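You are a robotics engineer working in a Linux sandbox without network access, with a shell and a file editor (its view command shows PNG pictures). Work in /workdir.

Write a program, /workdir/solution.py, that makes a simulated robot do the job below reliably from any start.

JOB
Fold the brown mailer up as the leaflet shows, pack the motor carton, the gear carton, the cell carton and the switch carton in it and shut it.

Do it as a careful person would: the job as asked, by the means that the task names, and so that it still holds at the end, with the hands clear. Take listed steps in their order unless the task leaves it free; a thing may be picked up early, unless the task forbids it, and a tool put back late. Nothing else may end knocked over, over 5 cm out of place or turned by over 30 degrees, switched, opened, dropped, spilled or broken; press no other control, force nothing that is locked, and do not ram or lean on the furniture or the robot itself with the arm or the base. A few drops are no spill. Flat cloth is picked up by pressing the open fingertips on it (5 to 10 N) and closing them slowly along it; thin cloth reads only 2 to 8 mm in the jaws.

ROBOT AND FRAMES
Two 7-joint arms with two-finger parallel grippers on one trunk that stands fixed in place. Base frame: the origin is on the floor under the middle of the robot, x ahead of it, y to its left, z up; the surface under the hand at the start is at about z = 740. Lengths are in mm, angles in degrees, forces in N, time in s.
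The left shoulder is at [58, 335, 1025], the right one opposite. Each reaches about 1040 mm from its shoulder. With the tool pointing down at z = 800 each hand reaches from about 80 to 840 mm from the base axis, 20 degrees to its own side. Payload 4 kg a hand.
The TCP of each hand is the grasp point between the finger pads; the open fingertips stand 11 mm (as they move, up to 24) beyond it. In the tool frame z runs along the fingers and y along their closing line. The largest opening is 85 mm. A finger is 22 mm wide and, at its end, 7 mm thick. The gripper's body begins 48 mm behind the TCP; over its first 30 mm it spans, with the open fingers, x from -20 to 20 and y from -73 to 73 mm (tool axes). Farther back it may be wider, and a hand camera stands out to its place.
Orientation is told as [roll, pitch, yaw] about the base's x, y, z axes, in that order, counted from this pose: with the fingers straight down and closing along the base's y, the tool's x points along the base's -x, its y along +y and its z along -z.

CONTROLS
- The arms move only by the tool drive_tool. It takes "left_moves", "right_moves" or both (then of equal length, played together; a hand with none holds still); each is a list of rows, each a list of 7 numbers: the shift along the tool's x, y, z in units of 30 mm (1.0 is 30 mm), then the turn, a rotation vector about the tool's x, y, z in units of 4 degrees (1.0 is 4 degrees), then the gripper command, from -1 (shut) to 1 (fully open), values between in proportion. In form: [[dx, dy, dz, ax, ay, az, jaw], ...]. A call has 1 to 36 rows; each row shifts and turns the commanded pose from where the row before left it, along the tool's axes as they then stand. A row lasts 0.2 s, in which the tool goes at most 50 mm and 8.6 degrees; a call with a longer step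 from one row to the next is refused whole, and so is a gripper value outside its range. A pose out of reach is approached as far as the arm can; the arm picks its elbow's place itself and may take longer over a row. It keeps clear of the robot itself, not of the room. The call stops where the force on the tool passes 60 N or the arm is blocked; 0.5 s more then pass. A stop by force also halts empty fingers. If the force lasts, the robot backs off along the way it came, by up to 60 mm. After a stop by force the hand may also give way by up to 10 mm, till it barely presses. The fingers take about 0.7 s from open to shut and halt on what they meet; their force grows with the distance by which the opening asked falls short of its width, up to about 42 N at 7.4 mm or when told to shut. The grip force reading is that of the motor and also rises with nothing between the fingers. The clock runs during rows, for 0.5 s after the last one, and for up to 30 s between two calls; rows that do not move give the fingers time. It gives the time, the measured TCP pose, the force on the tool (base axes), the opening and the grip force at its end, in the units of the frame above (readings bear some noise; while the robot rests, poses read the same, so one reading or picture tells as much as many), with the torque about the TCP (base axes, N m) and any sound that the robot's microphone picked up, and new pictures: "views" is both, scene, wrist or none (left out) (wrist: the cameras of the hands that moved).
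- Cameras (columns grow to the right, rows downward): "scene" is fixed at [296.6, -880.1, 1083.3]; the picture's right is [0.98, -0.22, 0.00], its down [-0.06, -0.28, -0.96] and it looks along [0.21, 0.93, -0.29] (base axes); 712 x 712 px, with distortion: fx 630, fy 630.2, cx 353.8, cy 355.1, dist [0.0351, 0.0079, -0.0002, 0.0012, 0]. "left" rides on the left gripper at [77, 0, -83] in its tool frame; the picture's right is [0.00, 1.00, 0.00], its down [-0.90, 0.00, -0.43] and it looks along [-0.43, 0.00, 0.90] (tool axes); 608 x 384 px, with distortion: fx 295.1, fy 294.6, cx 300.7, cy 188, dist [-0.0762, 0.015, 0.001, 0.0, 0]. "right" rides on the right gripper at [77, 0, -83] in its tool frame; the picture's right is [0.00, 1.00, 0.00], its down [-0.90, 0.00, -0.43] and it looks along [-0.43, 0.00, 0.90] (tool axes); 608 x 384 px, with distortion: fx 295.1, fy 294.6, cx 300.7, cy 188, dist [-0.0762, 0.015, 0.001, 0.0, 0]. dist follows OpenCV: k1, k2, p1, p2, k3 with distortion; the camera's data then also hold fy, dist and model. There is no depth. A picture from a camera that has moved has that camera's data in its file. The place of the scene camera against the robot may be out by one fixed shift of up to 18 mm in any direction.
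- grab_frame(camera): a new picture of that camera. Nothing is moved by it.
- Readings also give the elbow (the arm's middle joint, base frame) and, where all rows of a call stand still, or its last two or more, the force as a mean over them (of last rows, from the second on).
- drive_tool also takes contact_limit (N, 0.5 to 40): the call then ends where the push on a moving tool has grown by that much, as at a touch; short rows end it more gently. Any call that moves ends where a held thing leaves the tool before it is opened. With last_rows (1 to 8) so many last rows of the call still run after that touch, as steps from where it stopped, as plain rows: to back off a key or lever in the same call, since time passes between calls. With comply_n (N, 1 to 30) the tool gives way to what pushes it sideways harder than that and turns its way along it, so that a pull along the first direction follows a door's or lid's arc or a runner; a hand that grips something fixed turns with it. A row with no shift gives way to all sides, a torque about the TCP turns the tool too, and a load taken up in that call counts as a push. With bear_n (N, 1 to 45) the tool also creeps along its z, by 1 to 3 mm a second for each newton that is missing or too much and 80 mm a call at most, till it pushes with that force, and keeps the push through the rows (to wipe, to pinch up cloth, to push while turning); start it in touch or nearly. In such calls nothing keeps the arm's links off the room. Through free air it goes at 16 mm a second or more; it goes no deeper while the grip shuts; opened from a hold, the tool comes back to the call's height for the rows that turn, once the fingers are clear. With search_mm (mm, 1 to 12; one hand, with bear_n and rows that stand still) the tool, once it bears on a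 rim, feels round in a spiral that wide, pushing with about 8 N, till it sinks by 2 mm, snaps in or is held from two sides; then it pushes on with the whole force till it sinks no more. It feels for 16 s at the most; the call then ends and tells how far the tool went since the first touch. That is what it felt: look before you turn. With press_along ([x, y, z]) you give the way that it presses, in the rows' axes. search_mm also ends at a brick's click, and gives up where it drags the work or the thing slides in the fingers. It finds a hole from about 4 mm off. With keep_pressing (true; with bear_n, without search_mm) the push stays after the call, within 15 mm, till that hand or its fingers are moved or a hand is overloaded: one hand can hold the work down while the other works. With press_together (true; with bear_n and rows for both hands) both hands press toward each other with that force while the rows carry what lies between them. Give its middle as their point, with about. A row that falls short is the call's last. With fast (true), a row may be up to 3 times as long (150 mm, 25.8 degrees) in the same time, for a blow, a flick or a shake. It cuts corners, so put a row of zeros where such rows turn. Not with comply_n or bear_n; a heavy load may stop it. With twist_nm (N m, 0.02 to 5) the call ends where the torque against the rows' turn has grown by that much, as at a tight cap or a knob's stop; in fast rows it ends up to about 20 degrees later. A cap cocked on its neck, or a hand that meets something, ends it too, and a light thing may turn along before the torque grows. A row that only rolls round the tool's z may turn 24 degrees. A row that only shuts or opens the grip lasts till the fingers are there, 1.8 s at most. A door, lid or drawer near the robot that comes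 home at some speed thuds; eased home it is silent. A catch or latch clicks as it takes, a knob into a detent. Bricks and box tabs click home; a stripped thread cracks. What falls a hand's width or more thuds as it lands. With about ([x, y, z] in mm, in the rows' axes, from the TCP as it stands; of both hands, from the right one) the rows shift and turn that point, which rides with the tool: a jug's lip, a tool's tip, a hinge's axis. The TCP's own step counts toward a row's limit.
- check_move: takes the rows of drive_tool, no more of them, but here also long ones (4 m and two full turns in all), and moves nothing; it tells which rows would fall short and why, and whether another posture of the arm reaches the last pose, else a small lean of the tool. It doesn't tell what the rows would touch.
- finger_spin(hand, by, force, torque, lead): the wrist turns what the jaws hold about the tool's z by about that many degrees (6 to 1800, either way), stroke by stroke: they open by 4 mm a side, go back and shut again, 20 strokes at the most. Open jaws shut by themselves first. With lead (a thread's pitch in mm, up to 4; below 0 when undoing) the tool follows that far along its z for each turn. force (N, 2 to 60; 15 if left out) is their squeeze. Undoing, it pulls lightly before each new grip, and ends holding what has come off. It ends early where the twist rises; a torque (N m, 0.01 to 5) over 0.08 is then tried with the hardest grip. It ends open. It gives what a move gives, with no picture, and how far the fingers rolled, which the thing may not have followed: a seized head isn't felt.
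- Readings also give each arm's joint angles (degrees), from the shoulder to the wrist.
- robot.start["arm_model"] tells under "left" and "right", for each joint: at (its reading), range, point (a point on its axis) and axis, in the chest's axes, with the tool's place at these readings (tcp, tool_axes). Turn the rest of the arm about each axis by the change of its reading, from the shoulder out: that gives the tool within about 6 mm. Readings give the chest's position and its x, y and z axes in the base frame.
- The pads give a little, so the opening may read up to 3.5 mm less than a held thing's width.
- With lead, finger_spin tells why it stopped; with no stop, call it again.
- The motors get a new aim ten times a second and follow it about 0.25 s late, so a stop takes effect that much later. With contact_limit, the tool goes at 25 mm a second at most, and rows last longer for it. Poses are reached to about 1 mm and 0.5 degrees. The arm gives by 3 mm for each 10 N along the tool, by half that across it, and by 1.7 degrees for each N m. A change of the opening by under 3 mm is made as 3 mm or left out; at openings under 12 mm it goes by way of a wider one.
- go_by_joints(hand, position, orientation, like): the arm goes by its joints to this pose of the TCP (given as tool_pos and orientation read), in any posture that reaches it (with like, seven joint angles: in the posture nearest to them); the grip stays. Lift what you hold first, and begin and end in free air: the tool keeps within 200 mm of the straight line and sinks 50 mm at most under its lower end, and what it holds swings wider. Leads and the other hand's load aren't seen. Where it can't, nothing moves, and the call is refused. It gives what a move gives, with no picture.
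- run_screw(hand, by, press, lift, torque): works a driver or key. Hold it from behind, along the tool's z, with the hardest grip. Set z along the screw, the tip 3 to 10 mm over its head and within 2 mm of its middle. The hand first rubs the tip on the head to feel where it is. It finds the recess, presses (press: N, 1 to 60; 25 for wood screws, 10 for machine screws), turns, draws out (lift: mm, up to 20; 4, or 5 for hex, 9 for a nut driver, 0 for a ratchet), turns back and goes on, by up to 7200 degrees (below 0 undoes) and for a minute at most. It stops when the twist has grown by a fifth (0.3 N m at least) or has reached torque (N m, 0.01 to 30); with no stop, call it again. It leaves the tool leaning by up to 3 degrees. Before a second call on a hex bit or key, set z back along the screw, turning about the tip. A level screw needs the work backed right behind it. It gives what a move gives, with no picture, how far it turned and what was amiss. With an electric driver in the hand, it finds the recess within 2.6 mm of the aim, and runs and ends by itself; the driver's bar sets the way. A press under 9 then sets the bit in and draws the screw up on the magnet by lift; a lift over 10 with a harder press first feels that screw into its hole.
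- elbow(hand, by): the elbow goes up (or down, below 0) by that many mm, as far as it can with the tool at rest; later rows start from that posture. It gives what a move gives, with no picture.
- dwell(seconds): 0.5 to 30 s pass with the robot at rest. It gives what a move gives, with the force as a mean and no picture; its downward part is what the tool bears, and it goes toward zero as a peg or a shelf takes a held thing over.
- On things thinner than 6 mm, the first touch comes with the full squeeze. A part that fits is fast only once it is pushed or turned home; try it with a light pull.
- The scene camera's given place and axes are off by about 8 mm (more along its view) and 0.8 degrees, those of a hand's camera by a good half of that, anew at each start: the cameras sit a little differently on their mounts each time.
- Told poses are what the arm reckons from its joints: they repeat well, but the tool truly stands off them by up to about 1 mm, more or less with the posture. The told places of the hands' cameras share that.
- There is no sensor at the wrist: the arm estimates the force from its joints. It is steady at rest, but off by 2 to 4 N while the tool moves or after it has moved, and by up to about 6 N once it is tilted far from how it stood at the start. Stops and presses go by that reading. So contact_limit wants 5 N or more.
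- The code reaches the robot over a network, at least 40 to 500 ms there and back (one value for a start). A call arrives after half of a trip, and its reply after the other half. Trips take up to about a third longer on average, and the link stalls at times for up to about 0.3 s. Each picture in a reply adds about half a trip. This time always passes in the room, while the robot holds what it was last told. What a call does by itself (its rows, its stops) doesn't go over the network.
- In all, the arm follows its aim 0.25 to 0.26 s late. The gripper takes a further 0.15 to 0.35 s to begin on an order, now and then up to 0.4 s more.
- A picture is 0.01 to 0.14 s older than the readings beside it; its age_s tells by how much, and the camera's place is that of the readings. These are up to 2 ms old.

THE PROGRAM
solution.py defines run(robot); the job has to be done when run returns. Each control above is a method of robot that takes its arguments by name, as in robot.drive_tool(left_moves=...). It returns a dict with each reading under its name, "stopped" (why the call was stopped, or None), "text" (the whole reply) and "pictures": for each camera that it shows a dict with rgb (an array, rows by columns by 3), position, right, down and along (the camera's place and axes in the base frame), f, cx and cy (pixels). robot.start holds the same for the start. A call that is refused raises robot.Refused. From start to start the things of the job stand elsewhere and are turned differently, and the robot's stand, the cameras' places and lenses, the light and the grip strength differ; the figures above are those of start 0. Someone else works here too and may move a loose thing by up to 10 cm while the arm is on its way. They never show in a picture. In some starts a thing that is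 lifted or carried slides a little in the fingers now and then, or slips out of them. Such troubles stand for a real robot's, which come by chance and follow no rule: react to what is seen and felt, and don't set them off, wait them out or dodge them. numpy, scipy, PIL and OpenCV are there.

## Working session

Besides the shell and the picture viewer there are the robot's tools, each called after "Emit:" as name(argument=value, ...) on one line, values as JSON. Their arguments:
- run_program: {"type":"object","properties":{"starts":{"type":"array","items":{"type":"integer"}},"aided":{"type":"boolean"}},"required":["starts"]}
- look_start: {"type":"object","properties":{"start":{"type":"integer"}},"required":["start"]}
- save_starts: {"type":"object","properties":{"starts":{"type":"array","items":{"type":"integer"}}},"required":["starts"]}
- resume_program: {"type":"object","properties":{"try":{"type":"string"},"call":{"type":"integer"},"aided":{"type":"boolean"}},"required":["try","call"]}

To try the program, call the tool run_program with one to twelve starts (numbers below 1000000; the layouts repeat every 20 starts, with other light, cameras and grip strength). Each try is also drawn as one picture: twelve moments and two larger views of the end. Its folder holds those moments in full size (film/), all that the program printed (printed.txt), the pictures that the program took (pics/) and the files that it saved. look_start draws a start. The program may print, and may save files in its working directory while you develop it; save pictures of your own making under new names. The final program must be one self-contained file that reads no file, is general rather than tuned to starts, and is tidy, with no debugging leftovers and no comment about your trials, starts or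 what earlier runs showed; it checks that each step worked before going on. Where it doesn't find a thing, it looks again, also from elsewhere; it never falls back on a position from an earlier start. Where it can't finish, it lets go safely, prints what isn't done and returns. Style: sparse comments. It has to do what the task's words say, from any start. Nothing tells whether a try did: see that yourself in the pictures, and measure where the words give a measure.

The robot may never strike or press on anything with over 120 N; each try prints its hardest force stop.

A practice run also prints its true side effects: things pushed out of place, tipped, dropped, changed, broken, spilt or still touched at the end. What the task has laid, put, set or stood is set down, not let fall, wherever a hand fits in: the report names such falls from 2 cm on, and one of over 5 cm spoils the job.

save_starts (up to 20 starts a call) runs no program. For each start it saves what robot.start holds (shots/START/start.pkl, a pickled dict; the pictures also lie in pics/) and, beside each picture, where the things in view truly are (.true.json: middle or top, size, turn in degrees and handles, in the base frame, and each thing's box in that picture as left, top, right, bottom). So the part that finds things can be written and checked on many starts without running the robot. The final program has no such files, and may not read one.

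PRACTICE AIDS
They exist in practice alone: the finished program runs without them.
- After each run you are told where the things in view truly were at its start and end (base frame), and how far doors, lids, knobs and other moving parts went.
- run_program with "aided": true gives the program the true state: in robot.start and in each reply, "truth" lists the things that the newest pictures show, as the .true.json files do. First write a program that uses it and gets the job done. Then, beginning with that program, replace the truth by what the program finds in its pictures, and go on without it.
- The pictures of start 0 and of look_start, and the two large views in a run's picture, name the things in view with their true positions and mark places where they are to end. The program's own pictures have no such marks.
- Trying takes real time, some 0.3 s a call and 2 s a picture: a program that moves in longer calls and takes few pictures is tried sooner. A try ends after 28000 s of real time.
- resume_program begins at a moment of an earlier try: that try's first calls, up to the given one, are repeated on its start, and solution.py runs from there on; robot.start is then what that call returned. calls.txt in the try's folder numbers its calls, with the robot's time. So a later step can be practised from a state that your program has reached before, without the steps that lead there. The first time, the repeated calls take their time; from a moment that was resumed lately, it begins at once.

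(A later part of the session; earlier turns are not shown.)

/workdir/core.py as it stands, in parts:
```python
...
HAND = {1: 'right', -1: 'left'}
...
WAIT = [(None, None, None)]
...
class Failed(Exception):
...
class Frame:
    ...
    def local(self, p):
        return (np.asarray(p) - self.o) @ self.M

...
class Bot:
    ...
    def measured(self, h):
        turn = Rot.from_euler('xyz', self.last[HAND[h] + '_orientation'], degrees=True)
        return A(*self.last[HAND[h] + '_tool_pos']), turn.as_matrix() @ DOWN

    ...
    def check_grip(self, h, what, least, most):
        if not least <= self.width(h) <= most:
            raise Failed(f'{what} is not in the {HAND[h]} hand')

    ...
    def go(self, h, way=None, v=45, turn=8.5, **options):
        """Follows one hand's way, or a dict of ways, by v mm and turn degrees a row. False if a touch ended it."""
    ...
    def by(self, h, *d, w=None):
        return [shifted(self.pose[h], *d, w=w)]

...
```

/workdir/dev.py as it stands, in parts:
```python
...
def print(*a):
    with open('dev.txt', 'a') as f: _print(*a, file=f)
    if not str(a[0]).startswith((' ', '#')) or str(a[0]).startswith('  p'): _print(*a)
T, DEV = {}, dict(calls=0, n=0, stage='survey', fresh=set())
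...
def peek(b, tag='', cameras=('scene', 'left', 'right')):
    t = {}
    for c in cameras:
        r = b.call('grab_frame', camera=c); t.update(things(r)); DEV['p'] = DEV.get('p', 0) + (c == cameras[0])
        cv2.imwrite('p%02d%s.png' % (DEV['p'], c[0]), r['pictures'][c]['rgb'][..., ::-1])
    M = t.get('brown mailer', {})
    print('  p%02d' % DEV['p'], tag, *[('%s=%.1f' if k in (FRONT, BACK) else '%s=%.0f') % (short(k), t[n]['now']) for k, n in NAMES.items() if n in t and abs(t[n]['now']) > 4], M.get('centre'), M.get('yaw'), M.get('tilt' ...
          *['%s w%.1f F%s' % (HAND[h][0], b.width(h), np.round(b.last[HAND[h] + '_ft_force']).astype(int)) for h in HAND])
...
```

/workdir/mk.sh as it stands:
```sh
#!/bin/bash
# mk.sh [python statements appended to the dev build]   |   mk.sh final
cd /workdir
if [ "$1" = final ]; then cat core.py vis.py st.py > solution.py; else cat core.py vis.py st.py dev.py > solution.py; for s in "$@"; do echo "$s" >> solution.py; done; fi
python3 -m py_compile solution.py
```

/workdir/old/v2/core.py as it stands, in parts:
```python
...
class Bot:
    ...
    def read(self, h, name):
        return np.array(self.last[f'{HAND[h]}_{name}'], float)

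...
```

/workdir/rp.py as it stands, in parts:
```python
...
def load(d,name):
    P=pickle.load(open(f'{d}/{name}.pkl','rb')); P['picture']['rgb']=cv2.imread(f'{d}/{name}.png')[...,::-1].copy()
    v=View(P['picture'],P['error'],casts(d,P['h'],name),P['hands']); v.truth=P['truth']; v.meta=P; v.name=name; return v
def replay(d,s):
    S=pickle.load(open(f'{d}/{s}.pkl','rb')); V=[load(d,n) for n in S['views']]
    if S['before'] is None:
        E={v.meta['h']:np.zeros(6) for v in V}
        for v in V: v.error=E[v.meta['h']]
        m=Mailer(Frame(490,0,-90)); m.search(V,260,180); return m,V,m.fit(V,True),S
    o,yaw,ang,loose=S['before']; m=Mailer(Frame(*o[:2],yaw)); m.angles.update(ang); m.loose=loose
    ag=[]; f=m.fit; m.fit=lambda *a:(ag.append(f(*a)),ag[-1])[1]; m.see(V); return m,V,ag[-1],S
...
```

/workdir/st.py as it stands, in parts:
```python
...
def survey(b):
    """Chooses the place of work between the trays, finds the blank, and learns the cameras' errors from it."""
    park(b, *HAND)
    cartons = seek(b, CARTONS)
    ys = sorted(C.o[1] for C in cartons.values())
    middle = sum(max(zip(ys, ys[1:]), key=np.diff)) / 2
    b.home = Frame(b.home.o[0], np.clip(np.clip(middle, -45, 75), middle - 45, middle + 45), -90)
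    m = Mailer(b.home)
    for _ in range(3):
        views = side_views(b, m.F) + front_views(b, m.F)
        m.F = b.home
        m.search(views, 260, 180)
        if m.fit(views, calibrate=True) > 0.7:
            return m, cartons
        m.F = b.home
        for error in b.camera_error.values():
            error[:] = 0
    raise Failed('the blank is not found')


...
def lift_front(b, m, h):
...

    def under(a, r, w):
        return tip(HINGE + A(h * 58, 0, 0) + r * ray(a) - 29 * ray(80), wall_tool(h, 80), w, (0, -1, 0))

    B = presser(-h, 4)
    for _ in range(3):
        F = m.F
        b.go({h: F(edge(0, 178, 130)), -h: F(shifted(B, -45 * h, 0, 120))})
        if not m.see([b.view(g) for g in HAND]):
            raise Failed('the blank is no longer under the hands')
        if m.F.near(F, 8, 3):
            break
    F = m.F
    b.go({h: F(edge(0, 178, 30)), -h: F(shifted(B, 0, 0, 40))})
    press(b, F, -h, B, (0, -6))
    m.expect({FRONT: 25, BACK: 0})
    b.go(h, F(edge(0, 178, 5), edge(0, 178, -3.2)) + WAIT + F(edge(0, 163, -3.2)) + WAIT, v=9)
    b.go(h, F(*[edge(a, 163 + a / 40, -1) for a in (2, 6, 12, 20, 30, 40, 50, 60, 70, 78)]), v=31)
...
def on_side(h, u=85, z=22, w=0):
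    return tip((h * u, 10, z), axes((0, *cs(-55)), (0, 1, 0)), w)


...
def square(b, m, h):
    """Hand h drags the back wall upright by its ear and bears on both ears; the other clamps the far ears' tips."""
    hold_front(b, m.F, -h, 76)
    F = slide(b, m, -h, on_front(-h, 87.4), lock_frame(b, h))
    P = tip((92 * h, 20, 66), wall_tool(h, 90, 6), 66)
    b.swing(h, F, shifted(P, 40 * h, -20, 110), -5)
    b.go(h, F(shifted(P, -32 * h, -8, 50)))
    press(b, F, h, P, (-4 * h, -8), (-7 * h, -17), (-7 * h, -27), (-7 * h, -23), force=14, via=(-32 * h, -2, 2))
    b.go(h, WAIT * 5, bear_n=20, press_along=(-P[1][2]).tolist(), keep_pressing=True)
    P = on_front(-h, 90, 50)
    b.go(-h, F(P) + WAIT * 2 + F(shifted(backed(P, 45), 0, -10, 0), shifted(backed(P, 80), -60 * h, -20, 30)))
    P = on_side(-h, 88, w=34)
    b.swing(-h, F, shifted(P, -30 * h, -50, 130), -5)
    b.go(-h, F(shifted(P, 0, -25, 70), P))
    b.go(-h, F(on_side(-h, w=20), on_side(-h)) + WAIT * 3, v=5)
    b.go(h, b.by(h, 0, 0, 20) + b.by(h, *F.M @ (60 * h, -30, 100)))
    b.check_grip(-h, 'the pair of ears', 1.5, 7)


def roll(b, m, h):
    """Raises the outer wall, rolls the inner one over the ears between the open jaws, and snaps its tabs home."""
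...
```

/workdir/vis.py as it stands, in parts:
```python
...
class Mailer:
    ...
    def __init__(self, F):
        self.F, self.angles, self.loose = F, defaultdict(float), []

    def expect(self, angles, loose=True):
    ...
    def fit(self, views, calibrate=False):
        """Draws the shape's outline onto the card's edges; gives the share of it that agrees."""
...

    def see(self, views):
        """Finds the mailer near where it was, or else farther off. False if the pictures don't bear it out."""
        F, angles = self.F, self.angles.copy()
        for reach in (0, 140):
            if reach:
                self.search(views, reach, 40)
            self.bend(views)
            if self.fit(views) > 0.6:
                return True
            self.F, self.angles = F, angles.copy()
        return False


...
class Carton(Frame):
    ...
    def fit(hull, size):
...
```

Emit:
resume_program(try="052_start86", call=149, aided=true)

```text
start 86: the program ran to its end; ended at 481 s after 26 calls; force stops 0; side effects: kit mailer left front ear is still touched; kit mailer left back ear is still touched; kit mailer right side is still touched; kit mailer right inner is still touched; picture: runs/056_start86/film.png
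truly, at the start (base frame, mm): brown mailer middle [524.0, 138.0, 741.0], turned -69.0 degrees; motor carton middle [551.0, 405.0, 755.0], turned -47.0 degrees; brown mailer inside top [528.0, 139.0, 743.0], turned -69.0 degrees; gear carton middle [529.0, -212.0, 754.0], turned -19.0 degrees; cell carton middle [501.0, -295.0, 753.0], turned -23.0 degrees; switch carton middle [611.0, 470.0, 753.0], turned -43.0 degrees; brown mailer left inner wall middle [460.0, 308.0, 741.0], turned to 0.0 degrees (shut 90.0, open 0.0); brown mailer right front ear middle [483.0, 6.0, 741.0], turned to -0.0 degrees (shut 90.0, open 0.0); brown mailer left wall top middle [471.0, 278.0, 741.0], turned to 0.0 degrees (shut 90.0, open 0.0); brown mailer left outer wall middle [483.0, 248.0, 741.0], turned to -0.0 degrees (shut 90.0, open 0.0); brown mailer left back ear middle [564.0, 270.0, 741.0], turned to 0.0 degrees (shut 90.0, open 0.0); brown mailer right inner wall middle [587.0, -32.0, 741.0], turned to 0.0 degrees (shut 90.0, open 0.0); white kit tray middle [515.0, -253.0, 745.0], turned -19.0 degrees; brown mailer right wall top middle [576.0, -2.0, 741.0], turned to 0.0 degrees (shut 90.0, open 0.0); brown mailer left front ear middle [406.0, 211.0, 741.0], turned to -0.0 degrees (shut 90.0, open 0.0); white kit tray middle [581.0, 437.0, 745.0], turned -43.0 degrees
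truly, at the end (base frame, mm): brown mailer middle [486.0, 24.0, 742.0], turned -78.0 degrees; motor carton middle [551.0, 405.0, 755.0], turned -47.0 degrees; brown mailer inside top [490.0, 24.0, 743.0], turned -78.0 degrees; gear carton middle [529.0, -212.0, 754.0], turned -19.0 degrees; cell carton middle [501.0, -295.0, 753.0], turned -23.0 degrees; switch carton middle [611.0, 470.0, 753.0], turned -43.0 degrees; brown mailer right inner wall middle [503.0, -56.0, 774.0], turned to 112.2 degrees (shut 90.0, open 0.0); brown mailer right outer wall middle [505.0, -62.0, 771.0], turned to 90.4 degrees (shut 90.0, open 0.0); brown mailer right wall top middle [504.0, -59.0, 802.0], turned to 67.7 degrees (shut 90.0, open 0.0); brown mailer left front ear middle [436.0, 99.0, 770.0], turned to 91.4 degrees (shut 90.0, open 0.0); brown mailer right front ear middle [472.0, -66.0, 771.0], turned to 90.0 degrees (shut 90.0, open 0.0); brown mailer right back ear middle [534.0, -53.0, 769.0], turned to 89.9 degrees (shut 90.0, open 0.0); brown mailer left outer wall middle [463.0, 132.0, 760.0], turned to 38.9 degrees (shut 90.0, open 0.0); brown mailer left back ear middle [499.0, 113.0, 768.0], turned to 91.5 degrees (shut 90.0, open 0.0); brown mailer left wall top middle [458.0, 157.0, 780.0], turned to 0.9 degrees (shut 90.0, open 0.0); brown mailer left inner wall middle [453.0, 181.0, 801.0], turned to 1.0 degrees (shut 90.0, open 0.0)
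truly, parts that move: brown mailer left inner wall turns from 90 (shut) to 0 (open) degrees: 0 at the start, 0 to 1 on the way, 1 at the end; brown mailer right front ear turns from 90 (shut) to 0 (open) degrees: -0 at the start, -0 to 90 on the way, 90 at the end; brown mailer left wall top turns from 90 (shut) to 0 (open) degrees: 0 at the start, 0 to 1 on the way, 0.9 at the end; brown mailer left outer wall turns from 90 (shut) to 0 (open) degrees: -0 at the start, -0 to 38.9 on the way, 38.9 at the end; brown mailer left back ear turns from 90 (shut) to 0 (open) degrees: 0 at the start, 0 to 91.5 on the way, 91.5 at the end; brown mailer right inner wall turns from 90 (shut) to 0 (open) degrees: 0 at the start, 0 to 118.2 on the way, 112.2 at the end; brown mailer right wall top turns from 90 (shut) to 0 (open) degrees: 0 at the start, 0 to 67.7 on the way, 67.7 at the end; brown mailer left front ear turns from 90 (shut) to 0 (open) degrees: -0 at the start, -0 to 91.4 on the way, 91.4 at the end
  p01 swept rbe=90 rfe=90 row=90 rwt=65 riw=115 lbe=90 lfe=90 low=39 [486.0, 24.0, 742.0] -78.0  r w18.4 F[-1  1  5] l w2.8 F[0 0 1]
  p02 down15 rbe=90 rfe=90 row=90 rwt=67 riw=113 lbe=90 lfe=90 low=39 [486.0, 24.0, 742.0] -78.0  r w18.8 F[0 1 4] l w2.8 F[-3  1 15]
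  p03 down25 rbe=90 rfe=90 row=90 rwt=67 riw=113 lbe=91 lfe=91 low=39 [486.0, 24.0, 742.0] -78.0  r w18.8 F[0 1 4] l w3.2 F[-3  2 25]
  p04 down35 rbe=90 rfe=90 row=90 rwt=68 riw=112 lbe=91 lfe=91 low=39 [486.0, 24.0, 742.0] -78.0  r w18.8 F[0 1 3] l w3.2 F[-6  4 36]
  p05 waited rbe=90 rfe=90 row=90 rwt=68 riw=112 lbe=92 lfe=91 low=39 [486.0, 24.0, 742.0] -78.0  r w18.8 F[0 1 3] l w3.2 F[-6  4 36]
end t 480.4 calls 175 clicks 0
```

```bash
cd /workdir; cat w/cal.py; cat rp.py; nproc
```

```text
import sys; sys.path.insert(0,'/workdir')
from rp import *
from multiprocessing import Pool
def one(d):
    S=sorted(f for f in glob.glob(d+'/s0*.pkl')); m,V,ag,_=replay(d,os.path.basename(S[0])[:-4]); E={v.meta['h']:v.error for v in V}
    C=[load(d,n) for n in pickle.load(open(S[1],'rb'))['views']]
    for v in C: v.error=E[v.meta['h']]
    K=[]
    for f in sorted(glob.glob(d+'/v0*.pkl')):
        P=pickle.load(open(f,'rb'))
        if P['stage'].startswith('pack') and P['at'].startswith(('pack','hover')) and P['hands'][0 if P['h']==1 else 1][0][2]<830:
            v=load(d,os.path.basename(f)[:-4]); v.error=E[v.meta['h']]; K.append(v)
    L=[]
    for f in S[2:]:
        s=pickle.load(open(f,'rb'))
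        if s['stage'] in('crease_side1','lock_first1','wings_in','crease_flaps'):
            W=[load(d,n) for n in s['views']]
            for v in W: v.error=E[v.meta['h']]
            L.append((s,W))
    def rate():
        F=m.F; a=m.fit(C); T=V[0].truth.get('brown mailer') or V[1].truth['brown mailer']; e=m.F.o[:2]-T['centre'][:2]; m.F=F; ke=[]; le=[]
        for v in K:
            n=v.meta['stage'][4:]; c=find_carton(v,n); t=v.truth.get(n+' carton')
            if c and t: ke.append(np.linalg.norm(c.o[:2]-t['centre'][:2]))
        for s,W in L:
            o,yaw,ang,loose=s['before']; q=Mailer(Frame(*o[:2],yaw)); q.angles.update(ang); q.loose=list(loose); q.see(W); t={k:x for v in W for k,x in v.truth.items()}.get('brown mailer')
            if t: le.append(np.linalg.norm(q.F.o[:2]-t['centre'][:2]))
        return [a,np.linalg.norm(e),np.mean(ke or [np.nan]),np.max(ke or [np.nan]),np.mean(le or [np.nan])]
    r=rate(); m.fit(V+C,True); return d[14:],r+rate()
np.set_printoptions(precision=2)
R=Pool(6).map(one,sorted(glob.glob('/workdir/runs/04[67]_*')+glob.glob('/workdir/runs/052_*')))
for d,r in R:
    if min(r[0],r[5])<.8: print(d,np.array(r))
print(np.nanmean([r for d,r in R],0)); print(np.nanmax([r for d,r in R],0))
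import sys,pickle,glob,os,time
exec(''.join(open('/workdir/'+f).read() for f in('core.py','vis.py','st.py')))
np.set_printoptions(precision=1,suppress=True,linewidth=200)
exec(open('/workdir/dev.py').read().split('def where')[0]); print=_print
_C={}
def casts(d,h,name):
    if (d,h) not in _C:
        _C[d,h]=[]
        for f in sorted(glob.glob(d+'/v*.pkl'))[:6]:
            P=pickle.load(open(f,'rb')); P['picture']['rgb']=cv2.imread(f[:-3]+'png')[...,::-1].copy()
            if P['h']==h: View(P['picture'],P['error'],_C[d,h],P['hands'])
    return list(_C[d,h])
def load(d,name):
    P=pickle.load(open(f'{d}/{name}.pkl','rb')); P['picture']['rgb']=cv2.imread(f'{d}/{name}.png')[...,::-1].copy()
    v=View(P['picture'],P['error'],casts(d,P['h'],name),P['hands']); v.truth=P['truth']; v.meta=P; v.name=name; return v
def replay(d,s):
    S=pickle.load(open(f'{d}/{s}.pkl','rb')); V=[load(d,n) for n in S['views']]
    if S['before'] is None:
        E={v.meta['h']:np.zeros(6) for v in V}
        for v in V: v.error=E[v.meta['h']]
        m=Mailer(Frame(490,0,-90)); m.search(V,260,180); return m,V,m.fit(V,True),S
    o,yaw,ang,loose=S['before']; m=Mailer(Frame(*o[:2],yaw)); m.angles.update(ang); m.loose=loose
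    ag=[]; f=m.fit; m.fit=lambda *a:(ag.append(f(*a)),ag[-1])[1]; m.see(V); return m,V,ag[-1],S
def line(m,V,ag):
    t={k:x for v in V for k,x in v.truth.items()}; M=t.get('brown mailer'); out=''
    if M: out='err %s %.1f'%(m.F.o[:2]-M['centre'][:2],(m.F.yaw-M['yaw']+180)%360-180)
    return 'ag %.2f %s '%(ag,out)+' '.join('%s=%.0f'%(short(k),m.angles[k])+('/%.0f'%t[NAMES[k]]['now'] if NAMES[k] in t else '') for k in m.loose)
def draw(m,V):
    out=[]
    for v in V:
        im=v.rgb.copy(); im[v.free==0]//=2; W,q,n,c=v.edges(m.F,panels(m.angles),3); X=v.project(W@m.F.place(np.vstack(panels(m.angles)))); g=np.abs(((X-q)*n).sum(1))
        cv2.drawContours(im,cv2.findContours(v.cover(m.F,panels(m.angles)),cv2.RETR_LIST,cv2.CHAIN_APPROX_NONE)[0],-1,(0,0,255),1)
        for p,e in zip(q,g): cv2.circle(im,p.round().astype(int).tolist(),1,(0,255,0) if e<1.5 else (255,0,0),-1)
        out.append(im)
    if len(out)%2: out.append(out[0]*0)
    return np.vstack([np.hstack(out[i:i+2]) for i in range(0,len(out),2)])
if __name__=='__main__':
    ims=[]
    for a in sys.argv[1:]:
        r,s=a.split('/')
        for f in sorted(glob.glob(f'/workdir/runs/{r}*/s{s}.pkl')):
            if 'state' in f: continue
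            d=os.path.dirname(f); m,V,ag,S=replay(d,os.path.basename(f)[:-4]); print(f[14:-4],S['stage'],line(m,V,ag))
            if len(ims)<3: ims.append(draw(m,V))
    cv2.imwrite('/workdir/w/m.png',np.vstack(ims)[...,::-1])
2
```

```bash
cd /workdir; python3 - <<'E'
import re
s=open('vis.py').read()
s=s.replace("""        self.F, self.angles, self.loose = F, defaultdict(float), []
""","""        self.F, self.angles, self.loose, self.first_views = F, defaultdict(float), [], []
""")
s=s.replace('''    def see(self, views):
''','''    def refine(self, views):
        """Learns the cameras' errors better from close pictures, if the blank still lies as in the first ones."""
        first, self.first_views = self.first_views, []
        F, errors = self.F, [view.error.copy() for view in views]
        if first and self.fit(first + views, calibrate=True) < 0.75:
            self.F = F
            for view, error in zip(views, errors):
                view.error[:] = error

    def see(self, views):
''')
open('vis.py','w').write(s)
s=open('st.py').read()
s=s.replace("""        if m.fit(views, calibrate=True) > 0.7:
            return m, cartons
""","""        if m.fit(views, calibrate=True) > 0.7:
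            m.first_views = views
            return m, cartons
""")
s=s.replace("""        if not m.see([b.view(g) for g in HAND]):
            raise""","""        views = [b.view(g) for g in HAND]
        m.refine(views)
        if not m.see(views):
            raise""")
s=s.replace("""    b.go(-h, F(on_side(-h, w=20), on_side(-h)) + WAIT * 3, v=5)
    b.go(h, b.by(h, 0, 0, 20) + b.by(h, *F.M @ (60 * h, -30, 100)))
    b.check_grip(-h, 'the pair of ears', 1.5, 7)
""","""    b.go(-h, F(on_side(-h, w=20), on_side(-h)) + WAIT * 3, v=5)
    b.check_grip(-h, 'the pair of ears', 1.5, 7)
    if not 68 < F.local(b.measured(h)[0])[2] < 75:
        raise Failed('the fingers do not bear on the upright ears')
    b.go(h, b.by(h, 0, 0, 20) + b.by(h, *F.M @ (60 * h, -30, 100)))
""")
open('st.py','w').write(s)
E
cat > w/cal2.py <<'E'
import sys; sys.path.insert(0,'/workdir')
from rp import *
from multiprocessing import Pool
def one(d):
    S=sorted(f for f in glob.glob(d+'/s0*.pkl')); m,V,ag,_=replay(d,os.path.basename(S[0])[:-4]); E={v.meta['h']:v.error for v in V}
    C=[load(d,n) for n in pickle.load(open(S[1],'rb'))['views']]
    for v in C: v.error=E[v.meta['h']]
    F=m.F; e0={h:e.copy() for h,e in E.items()}; out=[ag]
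    for sh in ((0,0,0),(5,3,0),(12,-8,0),(25,30,0)):
        m.F=F
        for h in E: E[h][:]=e0[h]
        for v in C: v.place=v.place+sh
        out.append(m.fit(V+C,True)); out.append(max(np.abs(E[h]-e0[h])[:3].max() for h in E))
        for v in C: v.place=v.place-sh
    return d[14:],out
np.set_printoptions(precision=2)
R=Pool(2).map(one,sorted(glob.glob('/workdir/runs/047_*')+glob.glob('/workdir/runs/052_*')))
for d,r in R: print(d,np.array(r))
E
time python3 w/cal2.py
```

```text
047_start60 [ 0.88  0.88  2.16  0.8   5.78  0.73 12.95  0.72  5.32]
047_start61 [0.89 0.88 1.16 0.83 6.8  0.71 3.98 0.67 0.35]
047_start62 [ 0.84  0.86  3.49  0.73 10.02  0.69 13.28  0.65  0.98]
047_start63 [0.89 0.87 2.92 0.83 7.65 0.71 5.28 0.7  0.37]
047_start64 [0.86 0.85 4.84 0.75 7.07 0.66 9.31 0.67 0.43]
047_start65 [ 0.89  0.87  1.86  0.78  9.53  0.66 11.11  0.66  1.06]
047_start68 [ 0.86  0.86  2.45  0.79  5.91  0.67 18.94  0.66  0.1 ]
047_start69 [ 0.9   0.9   4.19  0.8   6.9   0.66 12.74  0.64  1.6 ]
047_start70 [ 0.86  0.85  3.71  0.77 11.96  0.57 13.39  0.66  0.22]
047_start73 [ 0.82  0.83  4.29  0.76  6.28  0.63 10.77  0.61  0.7 ]
047_start74 [ 0.85  0.86  2.18  0.73  9.23  0.66 16.82  0.64  0.18]
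047_start79 [ 0.89  0.89  2.89  0.79  8.07  0.62 12.47  0.69  0.18]
052_start80 [ 0.87  0.86  1.9   0.8   4.87  0.7  13.51  0.71  4.42]
052_start81 [0.88 0.88 3.22 0.8  4.49 0.7  5.11 0.66 1.27]
052_start82 [0.88 0.87 2.74 0.78 8.77 0.69 9.18 0.68 0.32]
052_start83 [0.89 0.87 3.   0.8  6.14 0.7  6.3  0.68 0.5 ]
052_start84 [ 0.87  0.87  2.44  0.79  5.71  0.69 12.01  0.71  0.45]
052_start85 [ 0.86  0.87  2.71  0.74 10.97  0.66 15.7   0.64  0.8 ]
052_start86 [ 0.89  0.91  2.81  0.82 10.64  0.64 16.41  0.68  0.53]
052_start87 [ 0.85  0.83  4.29  0.74  5.1   0.58 10.42  0.67  0.83]
052_start88 [0.87 0.86 2.23 0.82 5.76 0.71 9.95 0.68 0.17]
052_start90 [ 0.81  0.83  2.03  0.73 11.6   0.57 16.23  0.62  0.41]
real	1m39.137s
user	3m12.453s
sys	0m0.435s
```

```bash
cd /workdir; python3 - <<'E'
s=open('vis.py').read()
s=s.replace("""        if first and self.fit(first + views, calibrate=True) < 0.75:
""","""        if first and self.fit(first) > self.fit(first + views, calibrate=True) + 0.04:
""")
open('vis.py','w').write(s)
E
cat > w/e2.py <<'E'
STOP_AFTER = 4
import random
_front, _square = on_front, square
def on_front(h, phi, *a, **k):
    return _front(h, DEV['phi'] if phi == 87.4 else phi, *a, **k)
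def square(b, m, h):
    DEV['phi'] = random.choice((88.5, 89.2, 90))
    _square(b, m, h)
    peek(b, 'phi %.1f' % DEV['phi'], ('left', 'right'))
E
./mk.sh "$(cat w/e2.py)"
```

```text
(no output)
```

Emit:
run_program(starts=[91,92,93,94,95,96,97,98,99,106], aided=true)

```text
start 91: the program ran to its end; ended at 361 s after 125 calls; force stops 0; side effects: none; picture: runs/057_start91/film.png
truly, at the start (base frame, mm): brown mailer middle [434.0, 18.0, 741.0], turned -114.0 degrees; motor carton middle [469.0, 342.0, 755.0], turned 104.0 degrees; brown mailer inside top [438.0, 16.0, 743.0], turned -114.0 degrees; gear carton middle [514.0, -375.0, 754.0], turned -84.0 degrees; cell carton middle [427.0, -384.0, 753.0], turned -89.0 degrees; switch carton middle [385.0, 315.0, 753.0], turned 108.0 degrees; brown mailer left inner wall middle [508.0, 184.0, 741.0], turned to 0.0 degrees (shut 90.0, open 0.0); brown mailer left wall top middle [495.0, 155.0, 741.0], turned to 0.0 degrees (shut 90.0, open 0.0); brown mailer left outer wall middle [482.0, 125.0, 741.0], turned to -0.0 degrees (shut 90.0, open 0.0); brown mailer left front ear middle [402.0, 152.0, 741.0], turned to -0.0 degrees (shut 90.0, open 0.0); brown mailer left back ear middle [556.0, 84.0, 741.0], turned to 0.0 degrees (shut 90.0, open 0.0); brown mailer right lid wing middle [550.0, -141.0, 741.0], turned to 0.0 degrees (shut 90.0, open 0.0); brown mailer right back ear middle [467.0, -117.0, 741.0], turned to 0.0 degrees (shut 90.0, open 0.0); white kit tray middle [427.0, 329.0, 745.0], turned 108.0 degrees; brown mailer right inner wall middle [361.0, -149.0, 741.0], turned to 0.0 degrees (shut 90.0, open 0.0); brown mailer right wall top middle [374.0, -120.0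, 741.0], turned to 0.0 degrees (shut 90.0, open 0.0)
truly, at the end (base frame, mm): brown mailer middle [485.0, -43.0, 741.0], turned -78.0 degrees; motor carton middle [469.0, 342.0, 755.0], turned 104.0 degrees; brown mailer inside top [489.0, -42.0, 743.0], turned -78.0 degrees; gear carton middle [514.0, -375.0, 754.0], turned -84.0 degrees; cell carton middle [427.0, -384.0, 753.0], turned -89.0 degrees; switch carton middle [385.0, 315.0, 753.0], turned 108.0 degrees; brown mailer left lid wing middle [523.0, 66.0, 855.0], turned to 0.5 degrees (shut 90.0, open 0.0); brown mailer left inner wall middle [451.0, 115.0, 799.0], turned to 1.1 degrees (shut 90.0, open 0.0); brown mailer right lid wing middle [565.0, -126.0, 855.0], turned to -1.4 degrees (shut 90.0, open 0.0); white kit tray middle [470.0, -380.0, 745.0], turned -84.0 degrees; white kit tray middle [427.0, 329.0, 745.0], turned 108.0 degrees; brown mailer left wall top middle [456.0, 91.0, 779.0], turned to 1.1 degrees (shut 90.0, open 0.0); brown mailer right wall top middle [503.0, -126.0, 800.0], turned to 82.7 degrees (shut 90.0, open 0.0); brown mailer tuck flap middle [548.0, -29.0, 934.0], turned to 0.1 degrees (shut 90.0, open 0.0); brown mailer right outer wall middle [504.0, -129.0, 771.0], turned to 89.6 degrees (shut 90.0, open 0.0); brown mailer right inner wall middle [502.0, -122.0, 772.0], turned to 96.6 degrees (shut 90.0, open 0.0)
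truly, parts that move: brown mailer left inner wall turns from 90 (shut) to 0 (open) degrees: 0 at the start, 0 to 7.5 on the way, 1.1 at the end; brown mailer left wall top turns from 90 (shut) to 0 (open) degrees: 0 at the start, 0 to 11.5 on the way, 1.1 at the end; brown mailer left outer wall turns from 90 (shut) to 0 (open) degrees: -0 at the start, -0 to 93.8 on the way, 37.6 at the end; brown mailer left front ear turns from 90 (shut) to 0 (open) degrees: -0 at the start, -0 to 146.3 on the way, 86.4 at the end; brown mailer left back ear turns from 90 (shut) to 0 (open) degrees: 0 at the start, 0 to 132.5 on the way, 83.5 at the end; brown mailer right lid wing turns from 90 (shut) to 0 (open) degrees: 0 at the start, -1.5 to 0.3 on the way, -1.4 at the end; brown mailer right back ear turns from 90 (shut) to 0 (open) degrees: 0 at the start, -1.6 to 127.8 on the way, 89.6 at the end; brown mailer right inner wall turns from 90 (shut) to 0 (open) degrees: 0 at the start, 0 to 100.5 on the way, 96.6 at the end
  p01 phi 90.0 fw=91.2 bw=88.8 lbe=90 lfe=90 low=39 [486.0, -45.0, 741.0] -78.0  r w65.9 F[ 0 -1  1] l w2.9 F[ 0  0 -2]
end t 361.4 calls 125 clicks 2

start 92: the program ran to its end; ended at 377 s after 126 calls; force stops 0; side effects: none; picture: runs/057_start92/film.png
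truly, at the start (base frame, mm): brown mailer middle [503.0, 5.0, 741.0], turned -49.0 degrees; motor carton middle [468.0, 358.0, 755.0], turned -36.0 degrees; brown mailer inside top [506.0, 7.0, 743.0], turned -49.0 degrees; gear carton middle [547.0, -259.0, 754.0], turned -55.0 degrees; cell carton middle [474.0, -309.0, 753.0], turned -60.0 degrees; switch carton middle [514.0, 433.0, 753.0], turned -32.0 degrees; brown mailer left inner wall middle [383.0, 141.0, 741.0], turned to 0.0 degrees (shut 90.0, open 0.0); brown mailer left wall top middle [404.0, 117.0, 741.0], turned to 0.0 degrees (shut 90.0, open 0.0); brown mailer left back ear middle [493.0, 143.0, 741.0], turned to 0.0 degrees (shut 90.0, open 0.0); brown mailer left outer wall middle [425.0, 93.0, 741.0], turned to -0.0 degrees (shut 90.0, open 0.0); brown mailer left lid wing middle [566.0, 191.0, 741.0], turned to 0.0 degrees (shut 90.0, open 0.0); brown mailer right front ear middle [512.0, -133.0, 741.0], turned to -0.0 degrees (shut 90.0, open 0.0); brown mailer left front ear middle [367.0, 32.0, 741.0], turned to -0.0 degrees (shut 90.0, open 0.0); brown mailer front wall middle [439.0, -52.0, 741.0], turned to 0.0 degrees (shut 90.0, open 0.0); brown mailer back wall middle [567.0, 61.0, 741.0], turned to -0.0 degrees (shut 90.0, open 0.0); white kit tray middle [510.0, -284.0, 745.0], turned -56.0 degrees
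truly, at the end (base frame, mm): brown mailer middle [485.0, 2.0, 741.0], turned -78.0 degrees; motor carton middle [468.0, 358.0, 755.0], turned -36.0 degrees; brown mailer inside top [489.0, 3.0, 743.0], turned -78.0 degrees; gear carton middle [547.0, -259.0, 754.0], turned -55.0 degrees; cell carton middle [474.0, -309.0, 753.0], turned -60.0 degrees; switch carton middle [514.0, 433.0, 753.0], turned -32.0 degrees; brown mailer right lid wing middle [564.0, -82.0, 855.0], turned to -1.4 degrees (shut 90.0, open 0.0); brown mailer tuck flap middle [546.0, 15.0, 935.0], turned to 0.1 degrees (shut 90.0, open 0.0); brown mailer right wall top middle [503.0, -82.0, 800.0], turned to 87.8 degrees (shut 90.0, open 0.0); white kit tray middle [491.0, 396.0, 745.0], turned -32.0 degrees; white kit tray middle [510.0, -284.0, 745.0], turned -56.0 degrees; brown mailer left lid wing middle [523.0, 110.0, 855.0], turned to 0.6 degrees (shut 90.0, open 0.0); brown mailer left inner wall middle [452.0, 160.0, 799.0], turned to 1.1 degrees (shut 90.0, open 0.0); brown mailer right outer wall middle [503.0, -85.0, 771.0], turned to 89.5 degrees (shut 90.0, open 0.0); brown mailer right inner wall middle [502.0, -78.0, 771.0], turned to 91.5 degrees (shut 90.0, open 0.0); brown mailer right back ear middle [534.0, -75.0, 770.0], turned to 89.5 degrees (shut 90.0, open 0.0)
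truly, parts that move: brown mailer left inner wall turns from 90 (shut) to 0 (open) degrees: 0 at the start, 0 to 6.6 on the way, 1.1 at the end; brown mailer left wall top turns from 90 (shut) to 0 (open) degrees: 0 at the start, 0 to 9.1 on the way, 1.1 at the end; brown mailer left back ear turns from 90 (shut) to 0 (open) degrees: 0 at the start, 0 to 133.4 on the way, 84.1 at the end; brown mailer left outer wall turns from 90 (shut) to 0 (open) degrees: -0 at the start, -0 to 93.1 on the way, 37.4 at the end; brown mailer left lid wing turns from 90 (shut) to 0 (open) degrees: 0 at the start, 0 to 0.7 on the way, 0.6 at the end; brown mailer right front ear turns from 90 (shut) to 0 (open) degrees: -0 at the start, -0 to 144.2 on the way, 89.5 at the end; brown mailer left front ear turns from 90 (shut) to 0 (open) degrees: -0 at the start, -0 to 140.9 on the way, 86.5 at the end; brown mailer front wall turns from 90 (shut) to 0 (open) degrees: 0 at the start, -21.5 to 107 on the way, 91 at the end
  p01 phi 88.5 fw=91.5 bw=89.4 lbe=90 lfe=90 low=38 [486.0, 1.0, 742.0] -78.0  r w65.2 F[ 0  0 -2] l w2.8 F[1 2 0]
end t 376.6 calls 126 clicks 2

start 93: the program ran to its end; ended at 403 s after 132 calls; force stops 0; side effects: none; picture: runs/057_start93/film.png
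truly, at the start (base frame, mm): brown mailer middle [342.0, 44.0, 741.0], turned -61.0 degrees; motor carton middle [379.0, 433.0, 755.0], turned 178.0 degrees; brown mailer inside top [346.0, 46.0, 743.0], turned -61.0 degrees; gear carton middle [406.0, -422.0, 754.0], turned -162.0 degrees; cell carton middle [379.0, -338.0, 753.0], turned -166.0 degrees; switch carton middle [382.0, 345.0, 753.0], turned -178.0 degrees; brown mailer right inner wall middle [431.0, -115.0, 741.0], turned to 0.0 degrees (shut 90.0, open 0.0); brown mailer left lid wing middle [443.0, 213.0, 741.0], turned to 0.0 degrees (shut 90.0, open 0.0); brown mailer left back ear middle [362.0, 180.0, 741.0], turned to 0.0 degrees (shut 90.0, open 0.0); brown mailer lid middle [490.0, 126.0, 741.0], turned to -0.0 degrees (shut 90.0, open 0.0); brown mailer right wall top middle [416.0, -87.0, 741.0], turned to 0.0 degrees (shut 90.0, open 0.0); brown mailer back wall middle [417.0, 85.0, 741.0], turned to -0.0 degrees (shut 90.0, open 0.0); brown mailer right outer wall middle [400.0, -59.0, 741.0], turned to -0.0 degrees (shut 90.0, open 0.0); white kit tray middle [392.0, -380.0, 745.0], turned -162.0 degrees; brown mailer tuck flap middle [560.0, 166.0, 741.0], turned to -0.0 degrees (shut 90.0, open 0.0); brown mailer left outer wall middle [285.0, 146.0, 741.0], turned to -0.0 degrees (shut 90.0, open 0.0)
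truly, at the end (base frame, mm): brown mailer middle [483.0, -43.0, 741.0], turned -78.0 degrees; motor carton middle [379.0, 433.0, 755.0], turned 178.0 degrees; brown mailer inside top [487.0, -43.0, 743.0], turned -78.0 degrees; gear carton middle [406.0, -422.0, 754.0], turned -162.0 degrees; cell carton middle [379.0, -338.0, 753.0], turned -166.0 degrees; switch carton middle [382.0, 345.0, 753.0], turned -178.0 degrees; brown mailer right lid wing middle [564.0, -127.0, 855.0], turned to -1.3 degrees (shut 90.0, open 0.0); brown mailer tuck flap middle [548.0, -30.0, 934.0], turned to 0.2 degrees (shut 90.0, open 0.0); brown mailer right wall top middle [501.0, -127.0, 800.0], turned to 82.7 degrees (shut 90.0, open 0.0); brown mailer left lid wing middle [523.0, 65.0, 855.0], turned to 0.5 degrees (shut 90.0, open 0.0); brown mailer left inner wall middle [450.0, 115.0, 798.0], turned to 1.1 degrees (shut 90.0, open 0.0); white kit tray middle [392.0, -380.0, 745.0], turned -162.0 degrees; white kit tray middle [381.0, 389.0, 745.0], turned -178.0 degrees; brown mailer right outer wall middle [502.0, -130.0, 771.0], turned to 89.6 degrees (shut 90.0, open 0.0); brown mailer right inner wall middle [500.0, -123.0, 772.0], turned to 96.5 degrees (shut 90.0, open 0.0); brown mailer right back ear middle [533.0, -120.0, 770.0], turned to 89.5 degrees (shut 90.0, open 0.0)
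truly, parts that move: brown mailer right inner wall turns from 90 (shut) to 0 (open) degrees: 0 at the start, 0 to 108.4 on the way, 96.5 at the end; brown mailer left lid wing turns from 90 (shut) to 0 (open) degrees: 0 at the start, 0 to 0.6 on the way, 0.5 at the end; brown mailer left back ear turns from 90 (shut) to 0 (open) degrees: 0 at the start, 0 to 131.4 on the way, 82.7 at the end; brown mailer lid turns from 90 (shut) to 0 (open) degrees: -0 at the start, -7 to 6.2 on the way, -1.3 at the end; brown mailer right wall top turns from 90 (shut) to 0 (open) degrees: 0 at the start, 0 to 82.7 on the way, 82.7 at the end; brown mailer back wall turns from 90 (shut) to 0 (open) degrees: -0 at the start, -0.1 to 139 on the way, 88.2 at the end; brown mailer right outer wall turns from 90 (shut) to 0 (open) degrees: -0 at the start, -2.8 to 93.6 on the way, 89.6 at the end; brown mailer tuck flap turns from 90 (shut) to 0 (open) degrees: -0 at the start, -0 to 0.3 on the way, 0.2 at the end
  p01 phi 90.0 fw=92.4 bw=88.7 lbe=90 lfe=90 low=39 [484.0, -45.0, 742.0] -78.0  r w65.5 F[-1  1  3] l w2.9 F[1 1 1]
end t 402.6 calls 132 clicks 2

start 94: the program ran to its end; ended at 370 s after 126 calls; force stops 0; side effects: none; picture: runs/057_start94/film.png
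truly, at the start (base frame, mm): brown mailer middle [558.0, -33.0, 741.0], turned -95.0 degrees; motor carton middle [634.0, 253.0, 755.0], turned -105.0 degrees; brown mailer inside top [562.0, -33.0, 743.0], turned -95.0 degrees; gear carton middle [632.0, -413.0, 754.0], turned -84.0 degrees; cell carton middle [544.0, -423.0, 753.0], turned -88.0 degrees; switch carton middle [720.0, 237.0, 753.0], turned -101.0 degrees; brown mailer left wall top middle [571.0, 116.0, 741.0], turned to 0.0 degrees (shut 90.0, open 0.0); brown mailer left inner wall middle [573.0, 148.0, 741.0], turned to 0.0 degrees (shut 90.0, open 0.0); brown mailer left outer wall middle [568.0, 84.0, 741.0], turned to -0.0 degrees (shut 90.0, open 0.0); brown mailer left front ear middle [483.0, 84.0, 741.0], turned to -0.0 degrees (shut 90.0, open 0.0); white kit tray middle [588.0, -418.0, 745.0], turned -84.0 degrees; brown mailer right inner wall middle [543.0, -214.0, 741.0], turned to 0.0 degrees (shut 90.0, open 0.0); brown mailer left back ear middle [651.0, 70.0, 741.0], turned to 0.0 degrees (shut 90.0, open 0.0); brown mailer right wall top middle [545.0, -182.0, 741.0], turned to 0.0 degrees (shut 90.0, open 0.0); brown mailer front wall middle [473.0, -26.0, 741.0], turned to 0.0 degrees (shut 90.0, open 0.0); white kit tray middle [677.0, 245.0, 745.0], turned -101.0 degrees
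truly, at the end (base frame, mm): brown mailer middle [485.0, -44.0, 741.0], turned -78.0 degrees; motor carton middle [634.0, 253.0, 755.0], turned -105.0 degrees; brown mailer inside top [489.0, -43.0, 743.0], turned -78.0 degrees; gear carton middle [632.0, -413.0, 754.0], turned -84.0 degrees; cell carton middle [544.0, -423.0, 753.0], turned -88.0 degrees; switch carton middle [720.0, 237.0, 753.0], turned -101.0 degrees; brown mailer left lid wing middle [521.0, 65.0, 855.0], turned to 0.5 degrees (shut 90.0, open 0.0); brown mailer left inner wall middle [451.0, 114.0, 800.0], turned to 1.1 degrees (shut 90.0, open 0.0); brown mailer right lid wing middle [564.0, -127.0, 855.0], turned to -1.4 degrees (shut 90.0, open 0.0); brown mailer tuck flap middle [544.0, -31.0, 935.0], turned to 0.1 degrees (shut 90.0, open 0.0); brown mailer left wall top middle [456.0, 90.0, 779.0], turned to 1.0 degrees (shut 90.0, open 0.0); white kit tray middle [588.0, -418.0, 745.0], turned -84.0 degrees; brown mailer right wall top middle [504.0, -127.0, 800.0], turned to 87.7 degrees (shut 90.0, open 0.0); brown mailer left outer wall middle [462.0, 65.0, 759.0], turned to 37.8 degrees (shut 90.0, open 0.0); brown mailer left back ear middle [498.0, 48.0, 769.0], turned to 84.9 degrees (shut 90.0, open 0.0); brown mailer lid middle [542.0, -31.0, 854.0], turned to -1.2 degrees (shut 90.0, open 0.0)
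truly, parts that move: brown mailer left wall top turns from 90 (shut) to 0 (open) degrees: 0 at the start, 0 to 7.8 on the way, 1 at the end; brown mailer left inner wall turns from 90 (shut) to 0 (open) degrees: 0 at the start, 0 to 6.6 on the way, 1.1 at the end; brown mailer left outer wall turns from 90 (shut) to 0 (open) degrees: -0 at the start, -0 to 92.8 on the way, 37.8 at the end; brown mailer left front ear turns from 90 (shut) to 0 (open) degrees: -0 at the start, -0 to 141.6 on the way, 85 at the end; brown mailer right inner wall turns from 90 (shut) to 0 (open) degrees: 0 at the start, 0 to 99.6 on the way, 92.5 at the end; brown mailer left back ear turns from 90 (shut) to 0 (open) degrees: 0 at the start, 0 to 130.4 on the way, 84.9 at the end; brown mailer right wall top turns from 90 (shut) to 0 (open) degrees: 0 at the start, 0 to 99 on the way, 87.7 at the end; brown mailer front wall turns from 90 (shut) to 0 (open) degrees: 0 at the start, -24.8 to 107.7 on the way, 89.8 at the end
  p01 phi 88.5 fw=90.0 bw=89.8 lbe=90 lfe=90 low=38 [486.0, -45.0, 742.0] -78.0  r w66.1 F[ 0 -2 -2] l w2.9 F[-2  1  0]
end t 369.7 calls 126 clicks 2

start 95: the program ran to its end; ended at 389 s after 132 calls; force stops 0; side effects: none; picture: runs/057_start95/film.png
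truly, at the start (base frame, mm): brown mailer middle [491.0, 115.0, 741.0], turned -72.0 degrees; motor carton middle [561.0, 456.0, 755.0], turned 82.0 degrees; brown mailer inside top [494.0, 116.0, 743.0], turned -72.0 degrees; gear carton middle [514.0, -217.0, 754.0], turned 33.0 degrees; cell carton middle [561.0, -292.0, 753.0], turned 28.0 degrees; switch carton middle [473.0, 462.0, 753.0], turned 86.0 degrees; brown mailer right inner wall middle [548.0, -58.0, 741.0], turned to 0.0 degrees (shut 90.0, open 0.0); brown mailer right wall top middle [538.0, -28.0, 741.0], turned to 0.0 degrees (shut 90.0, open 0.0); white kit tray middle [538.0, -255.0, 745.0], turned 32.0 degrees; brown mailer right outer wall middle [528.0, 3.0, 741.0], turned to -0.0 degrees (shut 90.0, open 0.0); brown mailer right front ear middle [446.0, -16.0, 741.0], turned to -0.0 degrees (shut 90.0, open 0.0); brown mailer right back ear middle [605.0, 37.0, 741.0], turned to 0.0 degrees (shut 90.0, open 0.0); brown mailer left inner wall middle [433.0, 287.0, 741.0], turned to 0.0 degrees (shut 90.0, open 0.0); brown mailer left wall top middle [443.0, 257.0, 741.0], turned to 0.0 degrees (shut 90.0, open 0.0); brown mailer left back ear middle [536.0, 245.0, 741.0], turned to 0.0 degrees (shut 90.0, open 0.0); white kit tray middle [517.0, 459.0, 745.0], turned 86.0 degrees
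truly, at the end (base frame, mm): brown mailer middle [485.0, 28.0, 741.0], turned -78.0 degrees; motor carton middle [561.0, 456.0, 755.0], turned 82.0 degrees; brown mailer inside top [489.0, 29.0, 743.0], turned -78.0 degrees; gear carton middle [514.0, -218.0, 754.0], turned 33.0 degrees; cell carton middle [561.0, -292.0, 753.0], turned 28.0 degrees; switch carton middle [473.0, 462.0, 753.0], turned 86.0 degrees; brown mailer right lid wing middle [565.0, -55.0, 855.0], turned to -1.4 degrees (shut 90.0, open 0.0); brown mailer tuck flap middle [546.0, 41.0, 935.0], turned to 0.2 degrees (shut 90.0, open 0.0); brown mailer right wall top middle [503.0, -55.0, 800.0], turned to 80.6 degrees (shut 90.0, open 0.0); brown mailer left lid wing middle [522.0, 137.0, 855.0], turned to 0.5 degrees (shut 90.0, open 0.0); white kit tray middle [537.0, -255.0, 745.0], turned 33.0 degrees; brown mailer left inner wall middle [450.0, 187.0, 798.0], turned to 1.1 degrees (shut 90.0, open 0.0); white kit tray middle [517.0, 459.0, 745.0], turned 86.0 degrees; brown mailer right outer wall middle [504.0, -59.0, 771.0], turned to 89.6 degrees (shut 90.0, open 0.0); brown mailer right inner wall middle [502.0, -52.0, 772.0], turned to 98.6 degrees (shut 90.0, open 0.0); brown mailer right back ear middle [534.0, -49.0, 770.0], turned to 89.5 degrees (shut 90.0, open 0.0)
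truly, parts that move: brown mailer right inner wall turns from 90 (shut) to 0 (open) degrees: 0 at the start, 0 to 109.4 on the way, 98.6 at the end; brown mailer right wall top turns from 90 (shut) to 0 (open) degrees: 0 at the start, 0 to 80.6 on the way, 80.6 at the end; brown mailer right outer wall turns from 90 (shut) to 0 (open) degrees: -0 at the start, -2.6 to 93.9 on the way, 89.6 at the end; brown mailer right front ear turns from 90 (shut) to 0 (open) degrees: -0 at the start, -0 to 144.8 on the way, 89.5 at the end; brown mailer right back ear turns from 90 (shut) to 0 (open) degrees: 0 at the start, -1.6 to 129.1 on the way, 89.5 at the end; brown mailer left inner wall turns from 90 (shut) to 0 (open) degrees: 0 at the start, 0 to 6.2 on the way, 1.1 at the end; brown mailer left wall top turns from 90 (shut) to 0 (open) degrees: 0 at the start, 0 to 8.7 on the way, 1 at the end; brown mailer left back ear turns from 90 (shut) to 0 (open) degrees: 0 at the start, 0 to 131.1 on the way, 83.6 at the end
  p01 phi 90.0 fw=92.4 bw=89.5 lbe=90 lfe=90 low=38 [486.0, 26.0, 742.0] -78.0  r w65.6 F[ 1 -1  0] l w2.7 F[-2  0  1]
end t 388.9 calls 132 clicks 2

start 96: the program ran to its end; ended at 361 s after 125 calls; force stops 0; side effects: none; picture: runs/057_start96/film.png
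truly, at the start (base frame, mm): brown mailer middle [476.0, 5.0, 741.0], turned -77.0 degrees; motor carton middle [493.0, 455.0, 755.0], turned 173.0 degrees; brown mailer inside top [480.0, 6.0, 743.0], turned -77.0 degrees; gear carton middle [468.0, -333.0, 754.0], turned 129.0 degrees; cell carton middle [537.0, -278.0, 753.0], turned 125.0 degrees; switch carton middle [488.0, 368.0, 753.0], turned 177.0 degrees; brown mailer right inner wall middle [517.0, -172.0, 741.0], turned to 0.0 degrees (shut 90.0, open 0.0); brown mailer right wall top middle [510.0, -141.0, 741.0], turned to 0.0 degrees (shut 90.0, open 0.0); brown mailer right outer wall middle [502.0, -109.0, 741.0], turned to -0.0 degrees (shut 90.0, open 0.0); white kit tray middle [502.0, -306.0, 745.0], turned 129.0 degrees; brown mailer right front ear middle [419.0, -121.0, 741.0], turned to -0.0 degrees (shut 90.0, open 0.0); brown mailer left inner wall middle [436.0, 182.0, 741.0], turned to 0.0 degrees (shut 90.0, open 0.0); brown mailer left wall top middle [443.0, 151.0, 741.0], turned to 0.0 degrees (shut 90.0, open 0.0); brown mailer left back ear middle [534.0, 131.0, 741.0], turned to 0.0 degrees (shut 90.0, open 0.0); brown mailer right back ear middle [583.0, -83.0, 741.0], turned to 0.0 degrees (shut 90.0, open 0.0); brown mailer left outer wall middle [450.0, 120.0, 741.0], turned to -0.0 degrees (shut 90.0, open 0.0)
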